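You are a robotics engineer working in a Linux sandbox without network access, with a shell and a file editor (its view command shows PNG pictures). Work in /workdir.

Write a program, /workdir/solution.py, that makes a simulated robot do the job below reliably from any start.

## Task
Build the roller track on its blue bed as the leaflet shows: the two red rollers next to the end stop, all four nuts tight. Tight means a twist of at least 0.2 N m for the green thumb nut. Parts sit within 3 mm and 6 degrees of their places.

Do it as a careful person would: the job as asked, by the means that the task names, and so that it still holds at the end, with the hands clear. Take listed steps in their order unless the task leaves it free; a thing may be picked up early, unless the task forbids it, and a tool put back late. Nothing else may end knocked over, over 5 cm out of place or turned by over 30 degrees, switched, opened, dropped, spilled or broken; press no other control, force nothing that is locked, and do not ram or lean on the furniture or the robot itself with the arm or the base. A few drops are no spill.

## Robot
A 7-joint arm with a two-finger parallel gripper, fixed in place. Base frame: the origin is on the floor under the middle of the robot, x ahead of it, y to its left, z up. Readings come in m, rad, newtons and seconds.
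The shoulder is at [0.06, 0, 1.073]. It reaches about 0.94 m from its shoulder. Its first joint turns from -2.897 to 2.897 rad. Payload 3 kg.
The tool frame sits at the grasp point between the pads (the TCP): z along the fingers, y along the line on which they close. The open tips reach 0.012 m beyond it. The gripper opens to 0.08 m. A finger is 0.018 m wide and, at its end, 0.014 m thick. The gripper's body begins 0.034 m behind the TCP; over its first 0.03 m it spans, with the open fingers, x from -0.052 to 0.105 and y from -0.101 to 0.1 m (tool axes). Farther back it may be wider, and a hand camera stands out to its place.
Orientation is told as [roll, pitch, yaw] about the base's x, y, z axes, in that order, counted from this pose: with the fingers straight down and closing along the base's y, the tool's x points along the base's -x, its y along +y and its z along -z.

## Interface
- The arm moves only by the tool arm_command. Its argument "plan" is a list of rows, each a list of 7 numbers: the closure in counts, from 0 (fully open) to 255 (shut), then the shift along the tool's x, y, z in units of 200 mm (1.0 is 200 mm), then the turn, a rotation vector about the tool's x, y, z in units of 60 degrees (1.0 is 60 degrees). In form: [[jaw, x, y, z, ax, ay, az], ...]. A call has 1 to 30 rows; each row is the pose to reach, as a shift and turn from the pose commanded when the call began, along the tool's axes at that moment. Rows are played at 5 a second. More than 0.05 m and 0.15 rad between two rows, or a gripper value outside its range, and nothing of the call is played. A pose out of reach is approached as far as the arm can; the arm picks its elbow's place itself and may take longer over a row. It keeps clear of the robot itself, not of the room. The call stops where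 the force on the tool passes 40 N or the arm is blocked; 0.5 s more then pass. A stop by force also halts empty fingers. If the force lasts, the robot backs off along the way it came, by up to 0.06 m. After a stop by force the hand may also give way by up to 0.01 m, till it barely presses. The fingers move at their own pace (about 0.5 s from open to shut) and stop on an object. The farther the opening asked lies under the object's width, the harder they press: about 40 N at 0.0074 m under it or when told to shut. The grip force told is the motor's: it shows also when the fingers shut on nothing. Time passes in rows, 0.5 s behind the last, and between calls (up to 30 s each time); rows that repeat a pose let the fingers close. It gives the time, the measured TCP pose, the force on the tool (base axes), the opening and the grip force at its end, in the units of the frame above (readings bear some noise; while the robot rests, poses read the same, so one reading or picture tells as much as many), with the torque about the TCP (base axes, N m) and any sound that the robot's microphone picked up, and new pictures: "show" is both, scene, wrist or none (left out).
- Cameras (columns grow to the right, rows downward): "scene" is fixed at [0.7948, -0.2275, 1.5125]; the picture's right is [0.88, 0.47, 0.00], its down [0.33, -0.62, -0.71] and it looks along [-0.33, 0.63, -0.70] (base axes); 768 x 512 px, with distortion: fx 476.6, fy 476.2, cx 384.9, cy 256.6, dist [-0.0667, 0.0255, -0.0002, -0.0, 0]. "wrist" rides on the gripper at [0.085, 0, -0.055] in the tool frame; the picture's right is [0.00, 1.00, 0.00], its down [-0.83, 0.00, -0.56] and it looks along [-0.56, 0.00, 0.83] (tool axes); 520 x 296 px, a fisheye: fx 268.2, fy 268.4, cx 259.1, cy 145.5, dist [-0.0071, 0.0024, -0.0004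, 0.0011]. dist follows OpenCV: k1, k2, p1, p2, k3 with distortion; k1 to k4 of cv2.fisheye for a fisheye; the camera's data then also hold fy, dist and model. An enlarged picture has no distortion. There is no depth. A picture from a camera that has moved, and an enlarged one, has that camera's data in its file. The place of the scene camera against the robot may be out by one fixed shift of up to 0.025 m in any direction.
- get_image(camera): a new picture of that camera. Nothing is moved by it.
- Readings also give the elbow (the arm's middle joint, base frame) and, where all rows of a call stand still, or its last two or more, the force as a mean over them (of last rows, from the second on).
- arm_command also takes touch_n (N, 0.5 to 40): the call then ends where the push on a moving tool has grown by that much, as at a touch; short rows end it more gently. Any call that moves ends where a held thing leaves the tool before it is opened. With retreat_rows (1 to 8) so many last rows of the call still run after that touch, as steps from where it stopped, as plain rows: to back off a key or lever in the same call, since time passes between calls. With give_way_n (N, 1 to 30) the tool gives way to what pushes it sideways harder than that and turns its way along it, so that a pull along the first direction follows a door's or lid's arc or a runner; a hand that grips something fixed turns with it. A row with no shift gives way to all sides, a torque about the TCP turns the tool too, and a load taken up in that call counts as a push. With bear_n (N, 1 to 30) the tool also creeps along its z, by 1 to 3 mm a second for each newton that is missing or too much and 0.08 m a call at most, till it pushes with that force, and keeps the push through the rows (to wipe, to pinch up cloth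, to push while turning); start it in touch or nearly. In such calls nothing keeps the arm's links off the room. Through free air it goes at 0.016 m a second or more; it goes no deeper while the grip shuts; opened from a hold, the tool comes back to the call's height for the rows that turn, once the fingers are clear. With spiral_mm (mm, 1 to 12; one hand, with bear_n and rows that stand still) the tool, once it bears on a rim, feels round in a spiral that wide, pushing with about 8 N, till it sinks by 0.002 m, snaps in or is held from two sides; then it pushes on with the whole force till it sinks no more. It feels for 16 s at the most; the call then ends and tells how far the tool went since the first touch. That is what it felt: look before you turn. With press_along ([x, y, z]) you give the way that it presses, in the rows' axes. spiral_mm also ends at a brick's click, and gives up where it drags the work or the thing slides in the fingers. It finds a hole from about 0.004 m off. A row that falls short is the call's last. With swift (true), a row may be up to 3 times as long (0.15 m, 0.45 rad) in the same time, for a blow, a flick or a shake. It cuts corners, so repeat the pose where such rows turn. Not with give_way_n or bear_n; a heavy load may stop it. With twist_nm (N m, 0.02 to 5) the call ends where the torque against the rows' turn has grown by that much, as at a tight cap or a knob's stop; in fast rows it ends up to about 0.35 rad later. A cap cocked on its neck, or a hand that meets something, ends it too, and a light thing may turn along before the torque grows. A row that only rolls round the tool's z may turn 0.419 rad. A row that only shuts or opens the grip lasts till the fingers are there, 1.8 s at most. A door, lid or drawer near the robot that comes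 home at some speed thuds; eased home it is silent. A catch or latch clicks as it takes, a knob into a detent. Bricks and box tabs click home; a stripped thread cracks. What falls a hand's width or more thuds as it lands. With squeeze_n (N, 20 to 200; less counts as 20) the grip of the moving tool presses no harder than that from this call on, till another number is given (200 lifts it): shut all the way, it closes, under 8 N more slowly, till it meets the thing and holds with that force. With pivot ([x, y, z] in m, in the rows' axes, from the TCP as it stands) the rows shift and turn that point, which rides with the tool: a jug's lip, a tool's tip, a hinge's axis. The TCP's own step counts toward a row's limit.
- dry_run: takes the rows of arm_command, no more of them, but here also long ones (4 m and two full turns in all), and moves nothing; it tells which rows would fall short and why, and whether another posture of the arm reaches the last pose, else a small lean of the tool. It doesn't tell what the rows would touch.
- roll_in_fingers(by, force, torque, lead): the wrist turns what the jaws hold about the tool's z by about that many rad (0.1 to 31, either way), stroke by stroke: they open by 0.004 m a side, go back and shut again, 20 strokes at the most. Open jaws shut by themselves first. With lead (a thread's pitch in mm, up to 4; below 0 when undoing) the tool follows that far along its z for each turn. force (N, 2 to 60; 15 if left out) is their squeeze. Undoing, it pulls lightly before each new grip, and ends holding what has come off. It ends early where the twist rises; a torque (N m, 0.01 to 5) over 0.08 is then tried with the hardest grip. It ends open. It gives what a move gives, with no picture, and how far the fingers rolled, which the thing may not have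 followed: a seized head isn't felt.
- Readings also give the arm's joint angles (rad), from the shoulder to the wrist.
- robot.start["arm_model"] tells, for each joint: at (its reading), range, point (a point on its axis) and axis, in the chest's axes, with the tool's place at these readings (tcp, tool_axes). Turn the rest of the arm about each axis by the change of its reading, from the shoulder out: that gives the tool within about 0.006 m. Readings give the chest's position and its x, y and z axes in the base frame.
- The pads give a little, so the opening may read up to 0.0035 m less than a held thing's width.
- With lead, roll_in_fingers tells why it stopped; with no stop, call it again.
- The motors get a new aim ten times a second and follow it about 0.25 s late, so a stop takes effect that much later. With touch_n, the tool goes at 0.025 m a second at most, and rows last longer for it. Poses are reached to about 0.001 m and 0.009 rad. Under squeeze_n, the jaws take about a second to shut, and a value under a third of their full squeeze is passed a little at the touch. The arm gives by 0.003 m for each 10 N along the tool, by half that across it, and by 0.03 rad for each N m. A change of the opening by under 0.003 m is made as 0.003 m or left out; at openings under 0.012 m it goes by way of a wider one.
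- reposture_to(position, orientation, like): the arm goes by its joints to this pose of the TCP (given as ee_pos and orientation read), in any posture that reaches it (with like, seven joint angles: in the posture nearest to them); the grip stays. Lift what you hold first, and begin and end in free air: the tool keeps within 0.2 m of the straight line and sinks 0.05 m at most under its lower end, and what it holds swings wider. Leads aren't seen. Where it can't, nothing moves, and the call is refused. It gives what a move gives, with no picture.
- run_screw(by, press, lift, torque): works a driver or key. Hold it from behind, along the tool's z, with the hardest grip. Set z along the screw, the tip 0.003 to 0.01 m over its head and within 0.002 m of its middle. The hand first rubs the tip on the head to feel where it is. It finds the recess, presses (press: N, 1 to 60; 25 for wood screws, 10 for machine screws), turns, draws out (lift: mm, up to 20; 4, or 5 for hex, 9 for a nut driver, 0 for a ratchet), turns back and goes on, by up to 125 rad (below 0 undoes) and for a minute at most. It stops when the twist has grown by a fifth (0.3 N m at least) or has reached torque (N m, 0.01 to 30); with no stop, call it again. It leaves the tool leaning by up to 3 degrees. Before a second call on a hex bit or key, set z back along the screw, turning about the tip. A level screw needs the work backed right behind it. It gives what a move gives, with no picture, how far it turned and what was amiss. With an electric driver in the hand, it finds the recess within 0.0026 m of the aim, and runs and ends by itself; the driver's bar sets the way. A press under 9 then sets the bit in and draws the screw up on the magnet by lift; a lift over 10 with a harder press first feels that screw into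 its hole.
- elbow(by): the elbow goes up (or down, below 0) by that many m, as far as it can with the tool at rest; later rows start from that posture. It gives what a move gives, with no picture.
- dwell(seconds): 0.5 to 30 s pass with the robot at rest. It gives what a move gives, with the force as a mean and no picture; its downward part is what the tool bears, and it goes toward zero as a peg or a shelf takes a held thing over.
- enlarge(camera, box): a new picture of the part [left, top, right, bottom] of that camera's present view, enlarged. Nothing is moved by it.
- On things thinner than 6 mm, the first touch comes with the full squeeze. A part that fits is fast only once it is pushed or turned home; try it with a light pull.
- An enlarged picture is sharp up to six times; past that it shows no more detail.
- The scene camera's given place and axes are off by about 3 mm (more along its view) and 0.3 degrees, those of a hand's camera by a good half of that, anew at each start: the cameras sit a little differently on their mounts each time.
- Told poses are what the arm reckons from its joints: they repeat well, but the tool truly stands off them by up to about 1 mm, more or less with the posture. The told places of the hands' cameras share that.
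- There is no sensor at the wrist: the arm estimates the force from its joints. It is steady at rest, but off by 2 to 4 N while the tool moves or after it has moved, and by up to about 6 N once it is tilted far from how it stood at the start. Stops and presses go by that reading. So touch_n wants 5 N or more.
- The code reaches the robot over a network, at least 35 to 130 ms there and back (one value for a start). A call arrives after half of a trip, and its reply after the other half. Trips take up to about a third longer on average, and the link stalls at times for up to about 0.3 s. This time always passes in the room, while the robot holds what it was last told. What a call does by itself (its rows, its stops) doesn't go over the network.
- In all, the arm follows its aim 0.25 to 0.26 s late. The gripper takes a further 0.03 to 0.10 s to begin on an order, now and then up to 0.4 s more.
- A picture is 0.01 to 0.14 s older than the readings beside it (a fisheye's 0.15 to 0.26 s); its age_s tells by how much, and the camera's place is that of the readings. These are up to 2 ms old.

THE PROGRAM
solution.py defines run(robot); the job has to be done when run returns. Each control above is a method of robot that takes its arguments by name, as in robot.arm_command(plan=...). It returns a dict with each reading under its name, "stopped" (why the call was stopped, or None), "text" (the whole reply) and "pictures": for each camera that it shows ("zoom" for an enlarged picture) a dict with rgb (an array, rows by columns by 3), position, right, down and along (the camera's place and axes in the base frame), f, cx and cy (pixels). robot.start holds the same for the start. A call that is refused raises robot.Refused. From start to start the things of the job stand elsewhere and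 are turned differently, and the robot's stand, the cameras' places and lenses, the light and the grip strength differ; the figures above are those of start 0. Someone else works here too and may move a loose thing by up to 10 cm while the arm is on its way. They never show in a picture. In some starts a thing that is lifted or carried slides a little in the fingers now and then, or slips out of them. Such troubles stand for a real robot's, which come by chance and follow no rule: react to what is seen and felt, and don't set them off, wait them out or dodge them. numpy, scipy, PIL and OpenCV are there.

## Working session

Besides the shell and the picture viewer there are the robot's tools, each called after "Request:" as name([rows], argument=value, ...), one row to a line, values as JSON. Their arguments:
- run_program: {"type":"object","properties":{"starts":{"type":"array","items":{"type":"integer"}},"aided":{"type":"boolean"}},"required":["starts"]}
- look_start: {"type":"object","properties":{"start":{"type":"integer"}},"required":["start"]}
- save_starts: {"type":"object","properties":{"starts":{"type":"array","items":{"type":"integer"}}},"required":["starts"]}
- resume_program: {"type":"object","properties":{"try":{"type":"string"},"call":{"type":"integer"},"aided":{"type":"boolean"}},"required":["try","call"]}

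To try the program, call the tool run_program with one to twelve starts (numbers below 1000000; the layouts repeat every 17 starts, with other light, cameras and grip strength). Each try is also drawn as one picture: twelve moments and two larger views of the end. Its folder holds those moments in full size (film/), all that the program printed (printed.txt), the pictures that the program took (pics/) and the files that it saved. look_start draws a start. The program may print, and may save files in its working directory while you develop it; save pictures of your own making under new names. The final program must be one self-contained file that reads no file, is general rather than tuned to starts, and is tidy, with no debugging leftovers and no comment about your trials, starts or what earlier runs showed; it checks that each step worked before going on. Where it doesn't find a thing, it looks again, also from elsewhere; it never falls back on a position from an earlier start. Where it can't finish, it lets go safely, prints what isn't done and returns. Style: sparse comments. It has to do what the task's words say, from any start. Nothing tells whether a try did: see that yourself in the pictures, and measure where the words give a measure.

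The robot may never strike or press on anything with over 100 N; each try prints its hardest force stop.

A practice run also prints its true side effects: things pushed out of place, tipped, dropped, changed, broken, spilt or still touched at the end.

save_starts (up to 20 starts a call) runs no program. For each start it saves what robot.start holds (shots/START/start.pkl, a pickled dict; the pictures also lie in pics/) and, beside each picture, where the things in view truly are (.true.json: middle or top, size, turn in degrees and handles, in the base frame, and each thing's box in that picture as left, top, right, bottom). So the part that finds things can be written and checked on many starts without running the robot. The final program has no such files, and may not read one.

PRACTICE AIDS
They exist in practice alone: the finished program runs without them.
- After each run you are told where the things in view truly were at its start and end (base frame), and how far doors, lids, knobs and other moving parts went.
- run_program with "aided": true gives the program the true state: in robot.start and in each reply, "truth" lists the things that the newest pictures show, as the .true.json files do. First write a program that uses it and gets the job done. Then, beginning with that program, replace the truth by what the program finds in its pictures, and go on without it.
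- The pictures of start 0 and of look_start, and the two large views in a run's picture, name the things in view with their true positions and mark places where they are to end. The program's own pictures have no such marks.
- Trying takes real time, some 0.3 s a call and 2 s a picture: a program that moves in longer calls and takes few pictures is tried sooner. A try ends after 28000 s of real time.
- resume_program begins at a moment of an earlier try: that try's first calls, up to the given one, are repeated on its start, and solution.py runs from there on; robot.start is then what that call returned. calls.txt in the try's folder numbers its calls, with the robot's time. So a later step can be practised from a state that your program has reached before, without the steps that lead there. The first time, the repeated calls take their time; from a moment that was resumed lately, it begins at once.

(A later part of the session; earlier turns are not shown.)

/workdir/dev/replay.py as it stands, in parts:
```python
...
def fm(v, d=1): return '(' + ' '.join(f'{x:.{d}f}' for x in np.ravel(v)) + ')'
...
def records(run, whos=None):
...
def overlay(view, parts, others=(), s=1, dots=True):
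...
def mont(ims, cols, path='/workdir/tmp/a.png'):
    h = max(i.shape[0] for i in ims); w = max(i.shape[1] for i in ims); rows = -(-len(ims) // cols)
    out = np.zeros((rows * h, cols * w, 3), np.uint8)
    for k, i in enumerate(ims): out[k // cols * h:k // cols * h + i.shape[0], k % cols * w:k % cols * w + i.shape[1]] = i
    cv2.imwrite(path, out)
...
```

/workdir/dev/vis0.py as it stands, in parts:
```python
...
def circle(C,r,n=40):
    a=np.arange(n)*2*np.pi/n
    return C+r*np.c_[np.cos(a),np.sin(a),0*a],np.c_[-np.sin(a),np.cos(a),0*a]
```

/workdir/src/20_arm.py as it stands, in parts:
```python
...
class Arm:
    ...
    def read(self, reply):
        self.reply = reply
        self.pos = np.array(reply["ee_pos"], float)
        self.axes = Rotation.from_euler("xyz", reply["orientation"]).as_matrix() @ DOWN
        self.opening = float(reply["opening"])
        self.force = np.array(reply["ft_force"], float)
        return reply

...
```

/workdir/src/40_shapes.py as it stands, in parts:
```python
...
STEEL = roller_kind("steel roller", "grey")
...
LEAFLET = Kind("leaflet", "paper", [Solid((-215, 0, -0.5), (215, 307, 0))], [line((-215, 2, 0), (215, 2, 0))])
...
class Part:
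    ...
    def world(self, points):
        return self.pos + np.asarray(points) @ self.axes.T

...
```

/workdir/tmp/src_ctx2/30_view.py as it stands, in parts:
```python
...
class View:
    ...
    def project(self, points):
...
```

Request:
run_program(starts=[364,359,366,371], aided=true)

```text
start 364: the program ran to its end; ended at 1135 s after 479 calls; force stops 0; side effects: none; picture: runs/021_start364/film.png
truly, at the start (base frame, m): track bed middle [0.399, 0.538, 0.783], turned -44.0 degrees; steel roller middle [0.0, 0.63, 0.764], turned -145.0 degrees; steel roller middle [0.229, 0.791, 0.764], turned -145.0 degrees; steel roller middle [0.092, 0.695, 0.764], turned -145.0 degrees; steel roller middle [0.138, 0.727, 0.764], turned -145.0 degrees; red brake roller middle [0.046, 0.663, 0.764], turned -145.0 degrees; red brake roller middle [0.183, 0.759, 0.764], turned -145.0 degrees; keeper bar middle [0.206, 0.398, 0.753], turned -45.0 degrees; yellow guide rail middle [0.256, 0.447, 0.756], turned -45.0 degrees; keeper bar middle [0.231, 0.422, 0.753], turned -45.0 degrees; yellow guide rail middle [0.281, 0.472, 0.756], turned -45.0 degrees; short spacer middle [0.486, 0.265, 0.749], turned -107.0 degrees; short spacer middle [0.688, 0.423, 0.749], turned 108.0 degrees; short spacer middle [0.474, 0.317, 0.749], turned 95.0 degrees; short spacer middle [0.629, 0.3, 0.749], turned -13.0 degrees; end stop middle [0.684, 0.224, 0.77], turned 177.0 degrees
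truly, at the end (base frame, m): track bed middle [0.399, 0.538, 0.783], turned -44.0 degrees; steel roller middle [0.304, 0.63, 0.773], turned 136.0 degrees; steel roller middle [0.403, 0.534, 0.773], turned 136.0 degrees; steel roller middle [0.337, 0.598, 0.773], turned 136.0 degrees; steel roller middle [0.37, 0.565, 0.773], turned -44.0 degrees; red brake roller middle [0.435, 0.501, 0.773], turned 136.0 degrees; red brake roller middle [0.47, 0.47, 0.773], turned 136.0 degrees; keeper bar middle [0.434, 0.599, 0.781], turned -44.0 degrees; yellow guide rail middle [0.256, 0.447, 0.756], turned -45.0 degrees; keeper bar middle [0.34, 0.5, 0.781], turned -44.0 degrees; yellow guide rail middle [0.281, 0.472, 0.756], turned -45.0 degrees; short spacer middle [0.486, 0.265, 0.749], turned -107.0 degrees; short spacer middle [0.688, 0.423, 0.749], turned 108.0 degrees; short spacer middle [0.474, 0.317, 0.749], turned 95.0 degrees; short spacer middle [0.629, 0.3, 0.749], turned -13.0 degrees; end stop middle [0.684, 0.224, 0.77], turned 177.0 degrees
Setback: the keeper bar does not sit in its place.
Setback: no keeper bar was found.
Setback: no keeper bar can be taken.
Setback: no keeper bar was found.
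Setback: no keeper bar can be taken.
Setback: no keeper bar can be taken.
Setback: no keeper bar can be taken.
Setback: no keeper bar can be taken.
Setback: no keeper bar can be taken.
Setback: no keeper bar can be taken.
Setback: no keeper bar can be taken.
Setback: no keeper bar can be taken.
Setback: no keeper bar can be taken.

start 359: the program ran to its end; ended at 1173 s after 483 calls; force stops 0; side effects: none; picture: runs/021_start359/film.png
truly, at the start (base frame, m): track bed middle [0.589, 0.363, 0.783], turned -43.0 degrees; steel roller middle [0.282, 0.496, 0.764], turned -137.0 degrees; steel roller middle [0.486, 0.688, 0.764], turned -137.0 degrees; steel roller middle [0.364, 0.573, 0.764], turned -137.0 degrees; steel roller middle [0.404, 0.611, 0.764], turned -137.0 degrees; red brake roller middle [0.323, 0.534, 0.764], turned -137.0 degrees; red brake roller middle [0.445, 0.65, 0.764], turned -137.0 degrees; keeper bar middle [0.416, 0.218, 0.753], turned -49.0 degrees; yellow guide rail middle [0.469, 0.263, 0.756], turned -49.0 degrees; keeper bar middle [0.442, 0.24, 0.753], turned -49.0 degrees; yellow guide rail middle [0.496, 0.287, 0.756], turned -49.0 degrees; short spacer middle [0.902, -0.06, 0.749], turned 100.0 degrees; short spacer middle [0.749, -0.128, 0.749], turned -70.0 degrees; short spacer middle [0.648, -0.022, 0.749], turned -135.0 degrees; short spacer middle [0.837, 0.2, 0.749], turned 114.0 degrees; end stop middle [0.779, -0.051, 0.77], turned -67.0 degrees
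truly, at the end (base frame, m): track bed middle [0.589, 0.363, 0.783], turned -43.0 degrees; steel roller middle [0.493, 0.453, 0.773], turned 136.0 degrees; steel roller middle [0.593, 0.358, 0.773], turned -43.0 degrees; steel roller middle [0.527, 0.421, 0.773], turned -43.0 degrees; steel roller middle [0.56, 0.39, 0.773], turned -43.0 degrees; red brake roller middle [0.627, 0.327, 0.773], turned 137.0 degrees; red brake roller middle [0.661, 0.296, 0.773], turned 137.0 degrees; keeper bar middle [0.624, 0.423, 0.781], turned -43.0 degrees; yellow guide rail middle [0.469, 0.263, 0.756], turned -49.0 degrees; keeper bar middle [0.53, 0.324, 0.781], turned -43.0 degrees; yellow guide rail middle [0.496, 0.287, 0.756], turned -49.0 degrees; short spacer middle [0.902, -0.06, 0.749], turned 100.0 degrees; short spacer middle [0.749, -0.128, 0.749], turned -70.0 degrees; short spacer middle [0.648, -0.022, 0.749], turned -135.0 degrees; short spacer middle [0.837, 0.2, 0.749], turned 114.0 degrees; end stop middle [0.779, -0.051, 0.77], turned -67.0 degrees
Setback: the keeper bar does not sit in its place.
Setback: no keeper bar was found.
Setback: no keeper bar was found.
Setback: no keeper bar was found.
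Setback: no keeper bar was found.
Setback: no keeper bar was found.
Setback: no keeper bar was found.
Setback: no keeper bar was found.
Setback: no keeper bar was found.
Setback: no keeper bar was found.
Setback: no keeper bar was found.
Setback: no keeper bar was found.
Setback: no keeper bar was found.

start 366: the program ran to its end; ended at 1529 s after 800 calls; force stops 0; side effects: none; picture: runs/021_start366/film.png
truly, at the start (base frame, m): track bed middle [0.509, 0.467, 0.783], turned -42.0 degrees; steel roller middle [0.176, 0.549, 0.764], turned -127.0 degrees; steel roller middle [0.346, 0.772, 0.764], turned -127.0 degrees; steel roller middle [0.244, 0.638, 0.764], turned -127.0 degrees; steel roller middle [0.278, 0.683, 0.764], turned -127.0 degrees; red brake roller middle [0.21, 0.594, 0.764], turned -127.0 degrees; red brake roller middle [0.312, 0.727, 0.764], turned -127.0 degrees; keeper bar middle [0.331, 0.302, 0.753], turned -54.0 degrees; yellow guide rail middle [0.388, 0.342, 0.756], turned -54.0 degrees; keeper bar middle [0.359, 0.322, 0.753], turned -54.0 degrees; yellow guide rail middle [0.417, 0.363, 0.756], turned -54.0 degrees; short spacer middle [0.735, 0.289, 0.749], turned -124.0 degrees; short spacer middle [0.826, 0.125, 0.749], turned -79.0 degrees; short spacer middle [0.757, 0.343, 0.749], turned -44.0 degrees; short spacer middle [0.512, 0.197, 0.749], turned 117.0 degrees; end stop middle [0.571, 0.123, 0.77], turned -130.0 degrees
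truly, at the end (base frame, m): track bed middle [0.51, 0.468, 0.783], turned -43.0 degrees; steel roller middle [0.413, 0.557, 0.773], turned 137.0 degrees; steel roller middle [0.481, 0.494, 0.773], turned -42.0 degrees; steel roller middle [0.514, 0.463, 0.773], turned -43.0 degrees; steel roller middle [0.446, 0.525, 0.773], turned -43.0 degrees; red brake roller middle [0.549, 0.433, 0.773], turned -42.0 degrees; red brake roller middle [0.582, 0.401, 0.773], turned -42.0 degrees; keeper bar middle [0.544, 0.529, 0.781], turned -42.0 degrees; yellow guide rail middle [0.543, 0.528, 0.808], turned -43.0 degrees; keeper bar middle [0.451, 0.428, 0.781], turned -42.0 degrees; yellow guide rail middle [0.451, 0.429, 0.808], turned -43.0 degrees; short spacer middle [0.438, 0.625, 0.793], turned -89.0 degrees; short spacer middle [0.557, 0.333, 0.793], turned -31.0 degrees; short spacer middle [0.648, 0.432, 0.793], turned -41.0 degrees; end stop middle [0.624, 0.361, 0.778], turned 138.0 degrees; green thumb nut middle [0.556, 0.333, 0.821], turned 161.0 degrees
Setback: the steel roller is not where it was seen.

start 371: the program ran to its end; ended at 1638 s after 683 calls; force stops 0; side effects: none; picture: runs/021_start371/film.png
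truly, at the start (base frame, m): track bed middle [0.523, 0.413, 0.783], turned -47.0 degrees; steel roller middle [0.153, 0.505, 0.764], turned -132.0 degrees; steel roller middle [0.341, 0.712, 0.764], turned -132.0 degrees; steel roller middle [0.229, 0.588, 0.764], turned -132.0 degrees; steel roller middle [0.266, 0.629, 0.764], turned -132.0 degrees; red brake roller middle [0.191, 0.546, 0.764], turned -132.0 degrees; red brake roller middle [0.304, 0.671, 0.764], turned -132.0 degrees; keeper bar middle [0.356, 0.256, 0.753], turned -41.0 degrees; yellow guide rail middle [0.402, 0.309, 0.756], turned -41.0 degrees; keeper bar middle [0.379, 0.282, 0.753], turned -41.0 degrees; yellow guide rail middle [0.426, 0.336, 0.756], turned -41.0 degrees; short spacer middle [0.753, 0.23, 0.749], turned -8.0 degrees; short spacer middle [0.874, 0.217, 0.749], turned 106.0 degrees; short spacer middle [0.609, 0.115, 0.749], turned -70.0 degrees; short spacer middle [0.807, 0.082, 0.749], turned -36.0 degrees; end stop middle [0.702, 0.008, 0.77], turned -75.0 degrees
truly, at the end (base frame, m): track bed middle [0.523, 0.413, 0.783], turned -47.0 degrees; steel roller middle [0.433, 0.509, 0.773], turned 133.0 degrees; steel roller middle [0.527, 0.408, 0.773], turned -47.0 degrees; steel roller middle [0.463, 0.475, 0.773], turned -47.0 degrees; steel roller middle [0.495, 0.442, 0.773], turned -47.0 degrees; red brake roller middle [0.558, 0.375, 0.773], turned -47.0 degrees; red brake roller middle [0.59, 0.341, 0.773], turned 133.0 degrees; keeper bar middle [0.56, 0.471, 0.781], turned -47.0 degrees; yellow guide rail middle [0.402, 0.309, 0.756], turned -41.0 degrees; keeper bar middle [0.551, 0.462, 0.79], turned -42.0 degrees; yellow guide rail middle [0.426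, 0.336, 0.756], turned -41.0 degrees; short spacer middle [0.753, 0.23, 0.749], turned -8.0 degrees; short spacer middle [0.874, 0.217, 0.749], turned 106.0 degrees; short spacer middle [0.609, 0.115, 0.749], turned -70.0 degrees; short spacer middle [0.807, 0.082, 0.749], turned -36.0 degrees; end stop middle [0.702, 0.008, 0.77], turned -75.0 degrees
Setback: the steel roller does not sit in its place.
Setback: the keeper bar does not sit in its place.
Setback: the keeper bar did not go into its place.
Setback: the keeper bar does not sit in its place.
Setback: no keeper bar can be taken.
Setback: no keeper bar can be taken.
Setback: no keeper bar was found.
Setback: no keeper bar can be taken.
Setback: no keeper bar can be taken.
Setback: the fingers could not take the keeper bar.
Setback: the fingers could not take the keeper bar.
Setback: the fingers could not take the keeper bar.
Setback: the fingers could not take the keeper bar.
```

```bash
cd /workdir; cat runs/021_start366/log.txt | cut -c1-210
```

```text
[21] take_stock bed(499.1 479.3 740.1) yaw-42.6 leaf(142 126 -0) th(692 257 747) th(625 204 747) th(704 354 747) th(660 163 747) sp(514 197 749) sp(737 289 749) sp(828 124 749) sp(759 342 749) real74
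[50] calibrate mount(0.0 -1.8 0.5 -1.6 3.1 -1.1) point(512.0 196.9 758.3) miss(0.16 0.13 0.22 0.15 0.18 0.13 0.23 0.07 0.13 0.09 0.04 0.38 0.02 0.06)
[50] take_stock bed(497.4 479.5 739.4) yaw-42.4 leaf(144 127 1) re(311 728 764) re(210 594 764) gu(388 343 756) gu(417 364 756) th(690 258 747) th(623 204 747) th(703 354 747) th(659 163 747) en(571 124 770) ke
[50] fill steel roller (-115 0 34) real251
[53]   examine steel  z24 q0.79 d(-0.3 -0.5 0.1) r(0.0 0.0 0.5) E(0.0 -0.3 0.4)
[53]   examine steel  z14 q0.64 d(4.5 -1.2 0.1) r(0.0 0.0 0.1) E(4.9 -1.0 -9.6)
[53]   examine steel  z27 q0.72 d(-0.5 -0.7 -8.6) r(-0.0 -1.9 0.3) E(-0.1 -0.5 3.2)
[61]   inspect_grip steel  z114 q0.91 d(-0.1 -0.3 -0.2) r(0.0 -0.7 0.1) E(-0.5 -1.0 0.0)
[61] grip lean0 yaw1.1 held(-0.6 -0.3 3.2) op26.9 grip30
[65]   locate_bed bed z-0 q0.92 d(0.5 -0.1 -0.5) r(0.1 0.1 -0.0) E(-0.3 1.3 0.2)
[67]   inspect_grip steel  z114 q0.92 d(-0.1 -0.3 0.5) r(0.0 -0.3 0.0) E(-0.3 0.0 1.2)
[69] lower True off(0.4 0.0 0.6) F(-0.7 0.0 -2.5)
[75]   is_seated steel  z34 q0.96 d(0.3 0.4 -0.0) r(0.0 -0.5 0.1) E(0.0 0.3 0.9)
[75] fill steel roller (-69 0 34) real296
[78]   examine steel  z24 q0.80 d(-1.0 0.1 0.1) r(0.0 0.0 -0.1) E(-0.9 0.2 0.4)
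[78]   examine steel  z14 q0.66 d(3.9 0.6 0.1) r(0.0 0.0 0.4) E(3.9 0.7 -9.6)
[78]   examine steel  z26 q0.64 d(-3.7 0.2 -9.5) r(-0.0 -1.2 -0.0) E(-3.6 0.3 2.4)
[85]   inspect_grip steel  z114 q0.90 d(0.3 -0.2 -0.2) r(-0.0 -0.5 -0.0) E(-1.2 -0.5 0.1)
[85] grip lean0 yaw1.2 held(-0.1 -0.2 3.5) op26.9 grip30
[89]   locate_bed bed z-0 q0.94 d(0.4 -0.8 -0.5) r(-0.0 -0.0 0.2) E(-0.7 -0.1 0.3)
[91]   inspect_grip steel  z115 q0.91 d(-0.1 -0.2 0.3) r(-0.0 -0.2 -0.0) E(-0.7 -0.3 0.7)
[93] lower True off(1.1 0.1 0.3) F(-1.3 0.2 3.6)
[99]   is_seated steel  z33 q0.93 d(0.2 -0.1 -0.3) r(-0.0 0.9 0.0) E(0.1 -0.5 0.5)
[99] fill steel roller (-23 0 34) real339
[102]   examine steel  z24 q0.76 d(-1.3 0.3 0.2) r(0.0 0.0 -0.2) E(-0.8 0.5 0.4)
[102]   examine steel  z14 q0.58 d(6.2 -0.5 0.2) r(0.0 0.0 0.4) E(6.7 -0.3 -9.6)
[102]   examine steel  z25 q0.80 d(-1.1 0.3 -11.2) r(-0.0 -0.4 -0.1) E(-0.6 0.5 0.6)
[109]   inspect_grip steel  z114 q0.86 d(0.1 -0.2 -0.2) r(-0.0 -0.1 -0.0) E(-1.2 -0.3 0.0)
[109] grip lean13 yaw1.3 held(-0.3 -0.2 3.5) op26.9 grip29
[113]   locate_bed bed z-0 q0.93 d(-0.2 0.5 -0.6) r(0.0 -0.0 -0.2) E(-0.8 0.3 0.2)
[115]   inspect_grip steel  z115 q0.89 d(0.1 -0.1 0.1) r(-0.0 -0.2 0.0) E(-0.8 0.2 -0.1)
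[117] lower True off(0.4 -0.1 -0.0) F(-0.7 -0.1 4.3)
[123]   is_seated steel  z34 q0.93 d(0.1 -0.5 -0.0) r(-0.0 0.7 -0.1) E(-0.0 -0.1 0.7)
[123] fill steel roller (23 0 34) real376
[126]   examine steel  z24 q0.00 d(0.0 0.0 0.0) r(0.0 0.0 0.0) (608.1 692.5 764.3)
[126]   examine steel  z14 q0.00 d(0.0 0.0 0.0) r(0.0 0.0 0.0) (608.1 692.5 754.3)
[126]   examine steel  z276 q0.14 d(-11.1 -6.5 -3.2) r(0.0 -0.1 0.3) (603.3 680.5 1016.4)
[126] TROUBLE the steel roller is not where it was seen
[126] unload real382
[145] take_stock bed(497.4 479.6 739.3) yaw-42.4 leaf(144 127 1) re(311 728 764) re(208 593 764) gu(388 343 756) gu(417 364 756) th(660 164 747) th(690 258 747) th(624 205 747) th(703 354 747) en(571 124 770) k
[145] fill steel roller (23 0 34) real467
[148]   examine steel  z24 q0.79 d(-0.9 -0.1 0.1) r(0.0 0.0 -0.2) E(-0.1 -0.3 0.3)
[148]   examine steel  z15 q0.62 d(3.7 0.1 0.2) r(0.0 0.0 -0.2) E(4.5 -0.1 -9.5)
[148]   examine steel  z25 q0.84 d(-0.8 -0.1 -11.1) r(-0.0 -0.5 -0.2) E(0.0 -0.3 0.7)
[155]   inspect_grip steel  z115 q0.91 d(0.0 -0.2 -0.4) r(-0.0 -0.2 -0.0) E(-0.6 -0.5 0.6)
[155] grip lean1 yaw1.2 held(0.0 -0.2 4.2) op26.9 grip30
[159]   locate_bed bed z0 q0.86 d(1.6 -0.8 -0.1) r(-0.0 -0.0 0.2) E(0.0 0.1 0.6)
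[161]   inspect_grip steel  z114 q0.94 d(-0.1 -0.2 0.1) r(0.0 0.1 0.0) E(-0.2 -0.1 0.2)
[163] lower True off(-0.1 0.4 -0.4) F(-1.6 0.3 -0.2)
[169]   is_seated steel  z34 q0.93 d(-0.2 -0.0 -0.5) r(0.0 0.7 -0.1) E(0.9 -0.5 0.7)
[169] fill red roller (69 0 34) real518
[172]   examine red ro z24 q0.77 d(-1.3 -1.9 0.1) r(0.0 0.0 2.7) E(-0.7 -0.0 0.4)
[172]   examine red ro z14 q0.56 d(3.5 -2.8 0.1) r(0.0 0.0 2.3) E(4.0 -1.2 -9.6)
[172]   examine red ro z30 q0.45 d(-6.4 0.0 -6.0) r(0.0 0.5 0.3) E(-5.8 1.9 5.5)
[179]   inspect_grip red ro z113 q0.92 d(0.2 -0.3 -0.5) r(-0.0 -0.1 0.1) E(-0.5 -0.2 0.4)
[179] grip lean0 yaw1.2 held(-0.4 -0.3 3.2) op26.9 grip30
[183]   locate_bed bed z0 q0.87 d(-0.3 0.8 0.1) r(-0.1 -0.0 0.2) E(-0.3 1.0 0.9)
[185]   inspect_grip red ro z114 q0.90 d(-0.0 -0.3 0.2) r(-0.0 -0.1 0.1) E(-0.7 -0.7 -0.1)
[187] lower True off(0.3 0.3 -0.7) F(-2.8 1.3 1.6)
[193]   is_seated red ro z34 q0.91 d(-0.1 -0.0 -0.8) r(0.0 0.7 -0.1) E(0.7 -0.1 0.6)
[193] fill red roller (115 0 34) real559
[196]   examine red ro z24 q0.82 d(-1.7 -1.0 0.0) r(0.0 0.0 -0.4) E(-0.9 -0.8 0.3)
[196]   examine red ro z14 q0.59 d(3.0 -0.5 0.2) r(0.0 0.0 0.0) E(3.8 -0.2 -9.5)
[196]   examine red ro z26 q0.68 d(-4.3 -1.0 -9.3) r(-0.0 -1.2 -0.4) E(-3.5 -0.8 2.4)
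[204]   inspect_grip red ro z114 q0.91 d(-0.0 -0.3 -0.2) r(0.0 -0.4 0.1) E(-0.9 -0.4 -0.6)
[204] grip lean0 yaw1.3 held(-0.1 -0.3 3.3) op26.9 grip30
[208]   locate_bed bed z0 q0.92 d(-0.4 -0.3 -0.1) r(-0.0 -0.0 -0.4) E(-0.7 0.5 0.7)
[210]   inspect_grip red ro z115 q0.92 d(-0.2 -0.3 0.5) r(-0.0 -0.1 0.1) E(-0.2 0.2 0.7)
[212] lower True off(-0.1 -0.1 0.5) F(-0.7 0.8 -2.1)
[218]   is_seated red ro z34 q0.91 d(-0.1 -0.5 -0.2) r(0.0 0.6 0.1) E(0.4 -0.9 1.0)
[218] fill keeper bar (0 68 41) real596
[222]   examine keeper z12 q0.90 d(0.2 -0.3 -1.4) r(-0.0 -0.5 0.2) E(-0.1 -0.6 -1.1)
[222]   examine keeper z6 q0.81 d(0.8 -3.2 3.0) r(-0.0 0.5 -0.3) E(0.6 -3.5 -6.7)
[222]   examine keeper! z6 q0.62 d(-2.1 8.6 -1.3) r(-0.0 0.5 -0.3) E(-2.3 8.4 -7.0)
[229]   inspect_grip keeper z108 q1.00 d(0.0 -0.3 0.5) r(-0.0 0.2 -0.0) E(0.3 -0.2 -0.7)
[229] grip lean1 yaw1.4 held(-0.0 -0.3 3.7) op13.3 grip30
[233]   locate_bed bed z0 q0.93 d(-0.4 -0.8 0.0) r(-0.0 0.0 0.1) E(-1.0 -0.3 0.8)
[235]   inspect_grip keeper z108 q1.00 d(-0.0 -0.2 -0.2) r(0.0 -0.1 0.0) E(0.7 -0.5 -0.5)
[237] lower True off(0.2 0.2 7.2) F(-1.2 1.4 -1.7)
[244]   is_seated keeper z41 q0.99 d(0.4 1.1 -0.5) r(0.0 0.2 0.0) E(-0.2 0.1 -0.2)
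[244] fill keeper bar (0 -68 41) real637
[248]   examine keeper z12 q0.90 d(0.2 -0.1 -1.3) r(0.0 -0.5 0.2) E(0.0 -0.8 -1.0)
[248]   examine keeper z6 q0.82 d(0.4 -3.1 2.8) r(0.0 0.4 -0.2) E(0.3 -3.9 -6.9)
[248]   examine keeper! z6 q0.58 d(-2.0 8.8 -1.3) r(0.0 0.5 -0.3) E(-2.2 8.1 -7.1)
[255]   inspect_grip keeper z108 q0.96 d(0.0 -0.1 0.0) r(-0.0 0.1 -0.0) E(0.5 -0.2 -0.5)
[255] grip lean0 yaw1.4 held(-0.2 -0.1 3.4) op13.3 grip30
[259]   locate_bed bed z-0 q0.90 d(-0.5 0.1 -0.3) r(-0.0 0.1 -0.0) E(-1.5 -0.2 0.4)
[261]   inspect_grip keeper z108 q0.98 d(0.0 -0.2 0.6) r(0.0 0.1 0.0) E(0.6 -0.6 -0.9)
[263] lower True off(-0.3 -0.1 10.3) F(-0.5 1.1 -1.4)
[270]   is_seated keeper z40 q0.99 d(-0.0 0.2 -0.9) r(-0.0 0.4 0.1) E(-0.4 0.6 -0.9)
[270] fill spacer (-142 -68 53) real677
[272]   examine spacer z9 q1.00 d(-0.4 -0.5 -0.0) r(0.0 0.0 0.0) E(0.0 0.1 0.3)
[280]   inspect_grip spacer z109 q1.00 d(-0.0 -0.2 -0.4) r(-0.0 -0.1 0.0) E(0.2 -0.3 0.6)
[280] grip lean10 yaw1.9 held(-0.2 -0.2 6.2) op12.6 grip30
[283]   locate_bed bed z-0 q0.82 d(1.0 0.4 -0.3) r(-0.0 -0.0 -0.1) E(-0.5 0.2 0.5)
[285]   inspect_grip spacer z109 q0.91 d(-0.0 -0.1 0.0) r(0.0 -0.0 0.0) E(-0.3 -0.3 0.4)
[289]   inspect_grip spacer z83 q0.95 d(-0.0 -0.1 0.2) r(0.0 -0.1 -0.0) E(-0.2 -0.7 0.3)
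   ! [290] row 3: it sank and bears again, or is held from two sides the tool went since the first touch: [-0.0008, -0.0002, -0.03]
[291] lower True off(-0.1 -0.2 0.2) F(-1.6 -0.7 3.3)
[296]   is_seated spacer z54 q1.00 d(0.0 0.0 0.7) r(0.0 0.0 0.0) E(-0.0 0.3 0.6)
[296] fill spacer (-142 68 53) real727
[298]   examine spacer z9 q1.00 d(-0.5 -0.8 0.1) r(0.0 0.0 0.0) E(-0.0 0.2 0.3)
[305]   inspect_grip spacer z109 q0.95 d(-0.0 -0.1 -0.1) r(-0.0 -0.1 0.0) E(0.0 -0.4 -0.3)
[305] grip lean0 yaw3.0 held(-0.3 -0.1 4.6) op13.3 grip30
[308]   locate_bed bed z0 q0.92 d(-0.1 0.3 -0.2) r(-0.0 -0.0 0.2) E(0.1 1.2 0.6)
[310]   inspect_grip spacer z109 q0.98 d(-0.0 -0.1 0.0) r(0.0 -0.0 0.0) E(-0.3 0.7 0.5)
[313]   inspect_grip spacer z82 q0.98 d(-0.0 -0.2 0.1) r(0.0 -0.2 0.0) E(-0.0 0.4 0.2)
   ! [314] row 3: it sank and bears again, or is held from two sides the tool went since the first touch: [-0.0007, -0.0011, 0.0]
[315] lower True off(0.7 -0.2 0.1) F(-0.7 -0.3 2.9)
[320]   is_seated spacer z54 q0.96 d(0.3 0.1 0.5) r(0.0 0.0 0.0) E(-0.3 0.3 0.5)
[320] fill spacer (142 -68 53) real795
[322]   examine spacer z9 q1.00 d(-0.5 -0.6 0.0) r(0.0 0.0 0.0) E(-0.1 -0.0 0.3)
[330]   inspect_grip spacer z109 q0.90 d(-0.0 -0.1 0.0) r(0.0 -0.0 0.0) E(-0.8 0.8 0.5)
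[330] grip lean0 yaw3.0 held(-0.5 -0.1 4.4) op12.9 grip30
[333]   locate_bed bed z0 q0.90 d(-0.4 -0.5 0.2) r(0.0 -0.0 0.0) E(-1.0 -0.0 0.9)
[335]   inspect_grip spacer z109 q0.93 d(0.0 -0.2 -0.0) r(-0.0 0.1 -0.0) E(0.1 -0.0 0.1)
[337] lower True off(0.3 0.5 -0.4) F(-0.9 1.1 -0.3)
[342]   is_seated spacer z53 q0.97 d(0.1 0.2 -0.5) r(0.0 0.0 0.0) E(-0.0 -0.3 -0.0)
[342] fill spacer (142 68 53) real845
[345]   examine spacer z9 q1.00 d(-0.2 -0.8 0.0) r(0.0 0.0 0.0) E(0.4 -0.4 0.3)
[352]   inspect_grip spacer z109 q1.00 d(-0.0 -0.2 0.0) r(-0.0 -0.1 0.0) E(0.2 -0.4 -0.3)
[352] grip lean0 yaw0.3 held(-0.1 -0.2 4.6) op13.3 grip30
[355]   locate_bed bed z0 q0.90 d(0.4 -0.1 -0.1) r(0.0 0.0 -0.1) E(-0.6 -0.1 0.6)
[357]   inspect_grip spacer z109 q0.98 d(-0.0 -0.2 0.0) r(0.0 -0.1 0.0) E(0.5 -0.6 0.5)
[362] lower True off(-0.2 -0.4 -0.4) F(-1.5 1.2 -0.7)
[367]   is_seated spacer z52 q0.90 d(0.1 -0.5 -0.9) r(0.0 0.0 0.0) E(-0.2 0.1 -0.8)
[367] fill guide rail (0 68 68) real891
[371]   examine guide  z16 q0.99 d(-0.3 -0.1 -0.6) r(-0.0 -0.3 0.1) E(0.3 -0.7 -0.3)
[371]   examine guide  z10 q0.75 d(-0.1 -3.1 3.5) r(-0.0 0.5 -0.3) E(0.6 -3.7 -6.2)
[371]   examine guide ! z8 q0.47 d(0.1 -2.6 0.4) r(-0.0 0.1 -0.1) E(0.7 -3.2 -8.3)
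[378]   inspect_grip guide  z110 q1.00 d(-0.0 -0.3 -0.1) r(0.0 0.0 0.1) E(-0.0 -1.0 -0.4)
[378] grip lean0 yaw1.4 held(-0.3 -0.3 3.3) op13.3 grip30
[382]   locate_bed bed z0 q0.89 d(-0.3 -0.0 0.2) r(-0.0 0.0 -0.1) E(-0.9 -0.2 0.9)
[384]   inspect_grip guide  z109 q1.00 d(-0.0 -0.3 -0.0) r(0.0 0.1 0.0) E(-0.3 0.0 -0.6)
[386] lower True off(0.4 0.3 -0.8) F(-0.6 1.5 2.2)
[393]   is_seated guide  z68 q0.98 d(0.2 0.3 -0.7) r(0.0 0.3 -0.0) E(-0.0 0.9 -0.3)
[393] fill guide rail (0 -68 68) real927
[397]   examine guide  z16 q0.98 d(-0.3 0.2 -0.6) r(0.0 -0.4 0.2) E(0.3 -0.7 -0.4)
[397]   examine guide  z10 q0.77 d(-0.0 -2.8 3.4) r(0.0 0.4 -0.2) E(0.6 -3.7 -6.4)
[397]   examine guide ! z8 q0.49 d(0.0 -2.2 0.5) r(-0.0 0.1 -0.0) E(0.6 -3.1 -8.2)
[404]   inspect_grip guide  z109 q1.00 d(0.0 -0.2 0.1) r(0.0 0.0 0.0) E(-0.1 -0.6 0.2)
[404] grip lean0 yaw1.4 held(0.2 -0.2 3.5) op13.3 grip30
[408]   locate_bed bed z-0 q0.88 d(-0.9 0.4 -0.4) r(0.0 0.1 0.1) E(-1.0 0.9 0.3)
[410]   inspect_grip guide  z109 q1.00 d(0.0 -0.2 0.1) r(0.0 0.1 0.0) E(0.2 -0.4 -0.0)
[412] lower True off(0.1 0.3 -0.4) F(-0.7 0.4 1.6)
[419]   is_seated guide  z68 q0.98 d(0.1 0.5 -0.0) r(-0.0 0.1 0.0) E(0.3 0.5 -0.2)
[419] fill thumb nut (-142 -68 81) real965
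[421]   examine thumb  z7 q0.72 d(-0.6 -0.5 0.0) r(0.0 0.0 0.0) (623.2 204.0 747.3)
[428]   inspect_grip thumb  z109 q0.71 d(0.0 -0.2 1.1) r(0.0 0.1 -0.0) (623.2 204.3 849.0)
[428] grip lean10 yaw1.2 held(0.1 -0.2 7.5) op24.8 grip30
[431]   locate_bed bed z-0 q0.93 d(0.5 0.6 -0.5) r(-0.0 0.0 0.1) E(-0.6 1.5 0.2)
[433]   inspect_grip thumb  z108 q0.73 d(-0.0 -0.2 -0.1) r(0.0 0.1 -0.0) (347.1 524.5 847.8)
[435] lower True off(0.1 -0.1 7.3) F(-0.1 -0.4 1.3)
[436] tighten thumb nut (-142 -68 81) real997
[505]   is_seated thumb  z82 q0.74 d(0.3 0.0 1.5) r(0.0 0.0 0.0) (347.1 524.5 822.3)
[505] fill thumb nut (-142 68 81) real1179
[507]   examine thumb  z7 q0.73 d(-0.6 -0.5 0.1) r(0.0 0.0 0.0) (658.9 163.3 747.3)
[514]   inspect_grip thumb  z109 q0.75 d(0.0 -0.2 0.8) r(-0.0 0.5 0.0) (658.9 163.8 848.6)
[514] grip lean0 yaw2.9 held(-0.3 -0.2 5.9) op25.2 grip30
[517]   locate_bed bed z0 q0.94 d(1.0 -0.3 0.1) r(-0.0 0.0 -0.1) E(-0.3 0.5 0.9)
[519]   inspect_grip thumb  z107 q0.77 d(0.0 -0.2 -0.0) r(-0.0 0.4 -0.0) (438.4 624.7 846.7)
[522] lower True off(-0.5 0.5 6.6) F(-0.8 0.9 -0.6)
[523] tighten thumb nut (-142 68 81) real1213
[591]   is_seated thumb  z82 q0.76 d(-0.3 0.3 0.3) r(0.0 0.0 0.0) (439.2 624.8 821.7)
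[591] fill thumb nut (142 -68 81) real1405
[593]   examine thumb  z7 q0.73 d(-0.8 -0.8 0.0) r(0.0 0.0 0.0) (689.5 257.3 747.3)
[600]   inspect_grip thumb  z108 q0.73 d(0.0 -0.2 0.8) r(-0.0 0.3 0.0) (689.1 257.6 848.3)
[600] grip lean0 yaw2.8 held(-0.6 -0.2 5.9) op25.2 grip30
[603]   locate_bed bed z-0 q0.96 d(-0.5 -0.3 -0.4) r(-0.0 0.0 -0.1) E(-0.8 0.2 0.3)
[605]   inspect_grip thumb  z107 q0.77 d(0.0 -0.2 -0.1) r(0.0 0.5 -0.0) (556.8 332.6 847.0)
[607] lower True off(-0.1 0.2 7.4) F(-0.6 0.5 0.0)
[608] tighten thumb nut (142 -68 81) real1437
[679]   is_seated thumb  z82 q0.75 d(0.1 -0.2 1.2) r(0.0 0.0 0.0) (556.4 332.4 822.0)
[679] fill thumb nut (142 68 81) real1648
[681]   examine thumb  z7 q0.75 d(-0.9 -0.8 0.1) r(0.0 0.0 0.0) (702.2 353.7 747.3)
[689]   inspect_grip thumb  z108 q0.74 d(0.0 -0.2 0.7) r(0.0 0.3 -0.0) (702.1 354.1 848.3)
[689] grip lean0 yaw2.6 held(0.3 -0.2 6.5) op25.5 grip31
[692]   locate_bed bed z-0 q0.92 d(0.0 -0.1 -0.3) r(-0.0 0.0 -0.0) E(-0.8 0.1 0.4)
[694]   inspect_grip thumb  z108 q0.76 d(-0.0 -0.2 -0.0) r(-0.0 0.3 0.0) (647.7 433.2 847.5)
[699] lower True off(-0.4 0.2 7.0) F(-0.6 -0.3 -1.3)
[700] tighten thumb nut (142 68 81) real1680
[775]   is_seated thumb  z82 q0.78 d(-0.2 0.1 0.8) r(0.0 0.0 0.0) (648.1 432.9 821.7)
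[775] fill end stop (173 0 38) real1873
[778]   examine end st z30 q1.00 d(-0.4 0.6 -0.4) r(0.0 0.0 -0.4) E(-0.2 -0.3 -0.2)
[786]   inspect_grip end st z129 q0.72 d(0.8 -0.3 -1.9) r(0.0 0.5 0.0) E(0.6 -0.5 -1.7)
[786] grip lean0 yaw2.2 held(-0.8 -0.3 24.6) op21.3 grip30
[790]   locate_bed bed z-0 q0.95 d(-0.2 0.1 -0.3) r(-0.0 0.0 0.2) E(-0.3 -0.5 0.5)
[792]   inspect_grip end st z131 q0.88 d(0.7 -0.3 0.0) r(0.0 -0.1 0.0) E(0.7 -0.5 -2.2)
[794] lower True off(0.0 0.2 -2.2) F(-1.0 0.8 -2.6)
[800]   is_seated end st z37 q0.99 d(-0.6 0.3 -0.7) r(0.0 -0.2 0.2) E(1.2 -0.1 -0.7)
[800] END real1909
```

```bash
cd /workdir; for s in 364 359 371; do echo == $s; grep -n "is_seated\|TROUBLE" runs/021_start$s/log.txt | head -16 | cut -c1-200; done
```

```text
== 364
13:[73]   is_seated steel  z35 q0.96 d(0.3 0.4 0.0) r(-0.0 -0.5 -0.1) E(-0.1 1.3 1.7)
23:[97]   is_seated steel  z35 q0.94 d(0.3 0.7 0.4) r(0.0 -0.7 0.1) E(-0.0 1.2 1.7)
33:[123]   is_seated steel  z34 q0.96 d(-0.0 -0.2 -0.8) r(-0.0 0.7 0.1) E(0.6 1.1 1.4)
43:[148]   is_seated steel  z35 q0.94 d(0.3 0.1 0.1) r(0.0 -0.7 -0.0) E(0.4 1.8 1.6)
53:[172]   is_seated red ro z34 q0.94 d(-0.1 0.0 -1.2) r(-0.0 -0.7 0.2) E(0.8 1.3 1.4)
63:[199]   is_seated red ro z35 q0.96 d(0.1 -0.6 0.5) r(-0.0 -0.6 -0.2) E(-0.0 0.9 1.6)
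73:[225]   is_seated keeper z41 q0.99 d(-0.1 0.8 -0.9) r(-0.0 0.3 0.1) E(-1.2 0.2 0.2)
83:[251]   is_seated keeper z40 q0.96 d(-0.2 -0.5 -1.7) r(-0.0 0.5 -0.0) E(-1.6 0.2 -0.7)
84:[251] TROUBLE the keeper bar does not sit in its place
88:[270] TROUBLE no keeper bar was found
92:[289] TROUBLE no keeper bar can be taken
99:[308] TROUBLE no keeper bar was found
106:[327] TROUBLE no keeper bar can be taken
114:[346] TROUBLE no keeper bar can be taken
122:[365] TROUBLE no keeper bar can be taken
130:[384] TROUBLE no keeper bar can be taken
== 359
13:[74]   is_seated steel  z33 q0.98 d(0.3 -0.2 -0.5) r(0.0 -0.7 -0.1) E(-0.4 -0.5 0.4)
23:[98]   is_seated steel  z33 q0.93 d(-0.1 -0.4 -0.5) r(-0.0 0.9 0.0) E(-0.4 -0.4 -0.1)
33:[122]   is_seated steel  z33 q0.91 d(-0.4 -0.5 -0.4) r(-0.0 0.8 0.0) E(0.2 -0.5 0.2)
43:[149]   is_seated steel  z33 q0.91 d(-0.2 -0.6 -0.6) r(-0.0 0.8 0.0) E(-0.8 -0.9 0.2)
53:[176]   is_seated red ro z33 q0.93 d(-0.1 0.0 -0.5) r(-0.0 -0.6 0.2) E(-0.5 -0.8 0.1)
63:[202]   is_seated red ro z34 q0.99 d(0.2 0.4 0.2) r(0.0 -0.4 -0.1) E(-1.3 -0.4 0.8)
73:[228]   is_seated keeper z40 q0.98 d(0.1 0.2 -1.0) r(-0.0 0.4 0.2) E(-0.1 -0.2 -1.2)
83:[255]   is_seated keeper z39 q0.97 d(-0.2 -0.5 -2.0) r(-0.0 0.6 -0.0) E(-0.4 -0.3 -2.4)
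84:[255] TROUBLE the keeper bar does not sit in its place
88:[274] TROUBLE no keeper bar was found
92:[293] TROUBLE no keeper bar was found
96:[312] TROUBLE no keeper bar was found
100:[331] TROUBLE no keeper bar was found
104:[350] TROUBLE no keeper bar was found
108:[369] TROUBLE no keeper bar was found
112:[388] TROUBLE no keeper bar was found
== 371
13:[74]   is_seated steel  z34 q0.96 d(0.4 -0.2 0.1) r(-0.0 -0.4 -0.1) E(-0.8 -0.1 0.6)
23:[98]   is_seated steel  z33 q0.97 d(-0.2 -0.3 -0.1) r(-0.0 0.6 -0.0) E(0.5 0.1 0.5)
33:[123]   is_seated steel  z33 q0.95 d(-0.1 -0.3 -0.4) r(0.0 0.6 0.2) E(0.3 -0.5 0.3)
43:[148]   is_seated steel  z33 q0.94 d(-0.0 0.3 -1.9) r(-0.0 0.7 -0.0) E(0.5 -0.3 0.1)
44:[148] TROUBLE the steel roller does not sit in its place
56:[191]   is_seated steel  z33 q0.92 d(-0.4 0.0 -0.2) r(-0.0 -0.7 -0.3) E(-0.3 -0.5 0.1)
66:[216]   is_seated red ro z33 q0.92 d(-0.1 0.7 0.8) r(0.0 0.9 0.1) E(-0.6 -0.2 0.2)
76:[240]   is_seated red ro z34 q0.96 d(0.4 0.2 0.1) r(0.0 -0.5 -0.0) E(-0.5 -0.9 0.6)
86:[266]   is_seated keeper z41 q0.75 d(0.1 0.8 0.2) r(-0.0 1.2 0.4) E(0.1 1.0 -2.8)
87:[266] TROUBLE the keeper bar does not sit in its place
120:[346] TROUBLE the keeper bar did not go into its place
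153:[437]   is_seated keeper z46 q0.64 d(-0.1 -1.3 5.4) r(0.0 -1.4 0.6) E(1.6 1.4 5.5)
154:[437] TROUBLE the keeper bar does not sit in its place
158:[456] TROUBLE no keeper bar can be taken
162:[475] TROUBLE no keeper bar can be taken
166:[494] TROUBLE no keeper bar was found
```

```bash
cd /workdir; cat > tmp/t10.py <<'EOF'
exec(open('/workdir/dev/replay.py').read())
for r in records('021_start366', ('find_',)):
    if r['call'] == 50 and r['part'].kind in (STEEL, LEAFLET): print(r['call'], r['who'], r['part'].kind.name, fm(r['part'].pos*1e3,0), '->', fm(r['res'].pos*1e3,0), f"q{r['q']:.2f}", len(r['views']))
    if r['call'] == 50 and r['part'].kind is LEAFLET: V = r['views']; L = r['res']; B = r['others'][0]
ims = []
for v in V:
    im = overlay(v, [L, B])
    for p in ([.608,.692,.764],[.346,.772,.764]):
        q = v.project(np.array(p)); cv2.circle(im, (int(q[0]), int(q[1])), 6, (255,0,255), 1)
    c = L.world([(-.215,0,0),(.215,0,0),(.215,.307,0),(-.215,.307,0)])
    pts = np.vstack([np.linspace(c[i], c[(i+1)%4], 30) for i in range(4)])
    for q in v.project(pts): cv2.circle(im, (int(q[0]), int(q[1])), 1, (255,255,0), -1)
    ims.append(im)
mont(ims, 3)
EOF
python3 tmp/t10.py
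```

```text
50 find_loose steel roller (174 548 764) -> (176 549 764) q0.78 3
50 find_loose steel roller (174 548 754) -> (173 551 754) q0.70 3
50 find_loose steel roller (276 680 764) -> (278 683 764) q0.71 4
50 find_loose steel roller (276 680 754) -> (276 681 754) q0.57 4
50 find_loose steel roller (344 768 764) -> (345 772 764) q0.78 4
50 find_loose steel roller (344 768 754) -> (345 773 755) q0.69 4
50 find_loose steel roller (244 636 764) -> (243 639 764) q0.73 4
50 find_loose steel roller (244 636 754) -> (245 640 754) q0.66 4
50 find_loose steel roller (606 694 764) -> (609 688 764) q0.48 4
50 find_loose steel roller (606 694 754) -> (617 692 754) q0.53 4
50 find_loose steel roller (606 694 1019) -> (608 692 1022) q0.91 4
50 find_loose steel roller (996 504 764) -> (996 509 764) q0.42 4
50 find_loose steel roller (996 504 754) -> (995 507 754) q0.24 4
50 find_loose steel roller (794 -66 764) -> (808 -58 764) q0.48 4
50 find_loose steel roller (794 -66 754) -> (805 -56 754) q0.46 4Traceback (most recent call last):
  File "/workdir/tmp/t10.py", line 6, in <module>
    for v in V:
             ^
NameError: name 'V' is not defined
```

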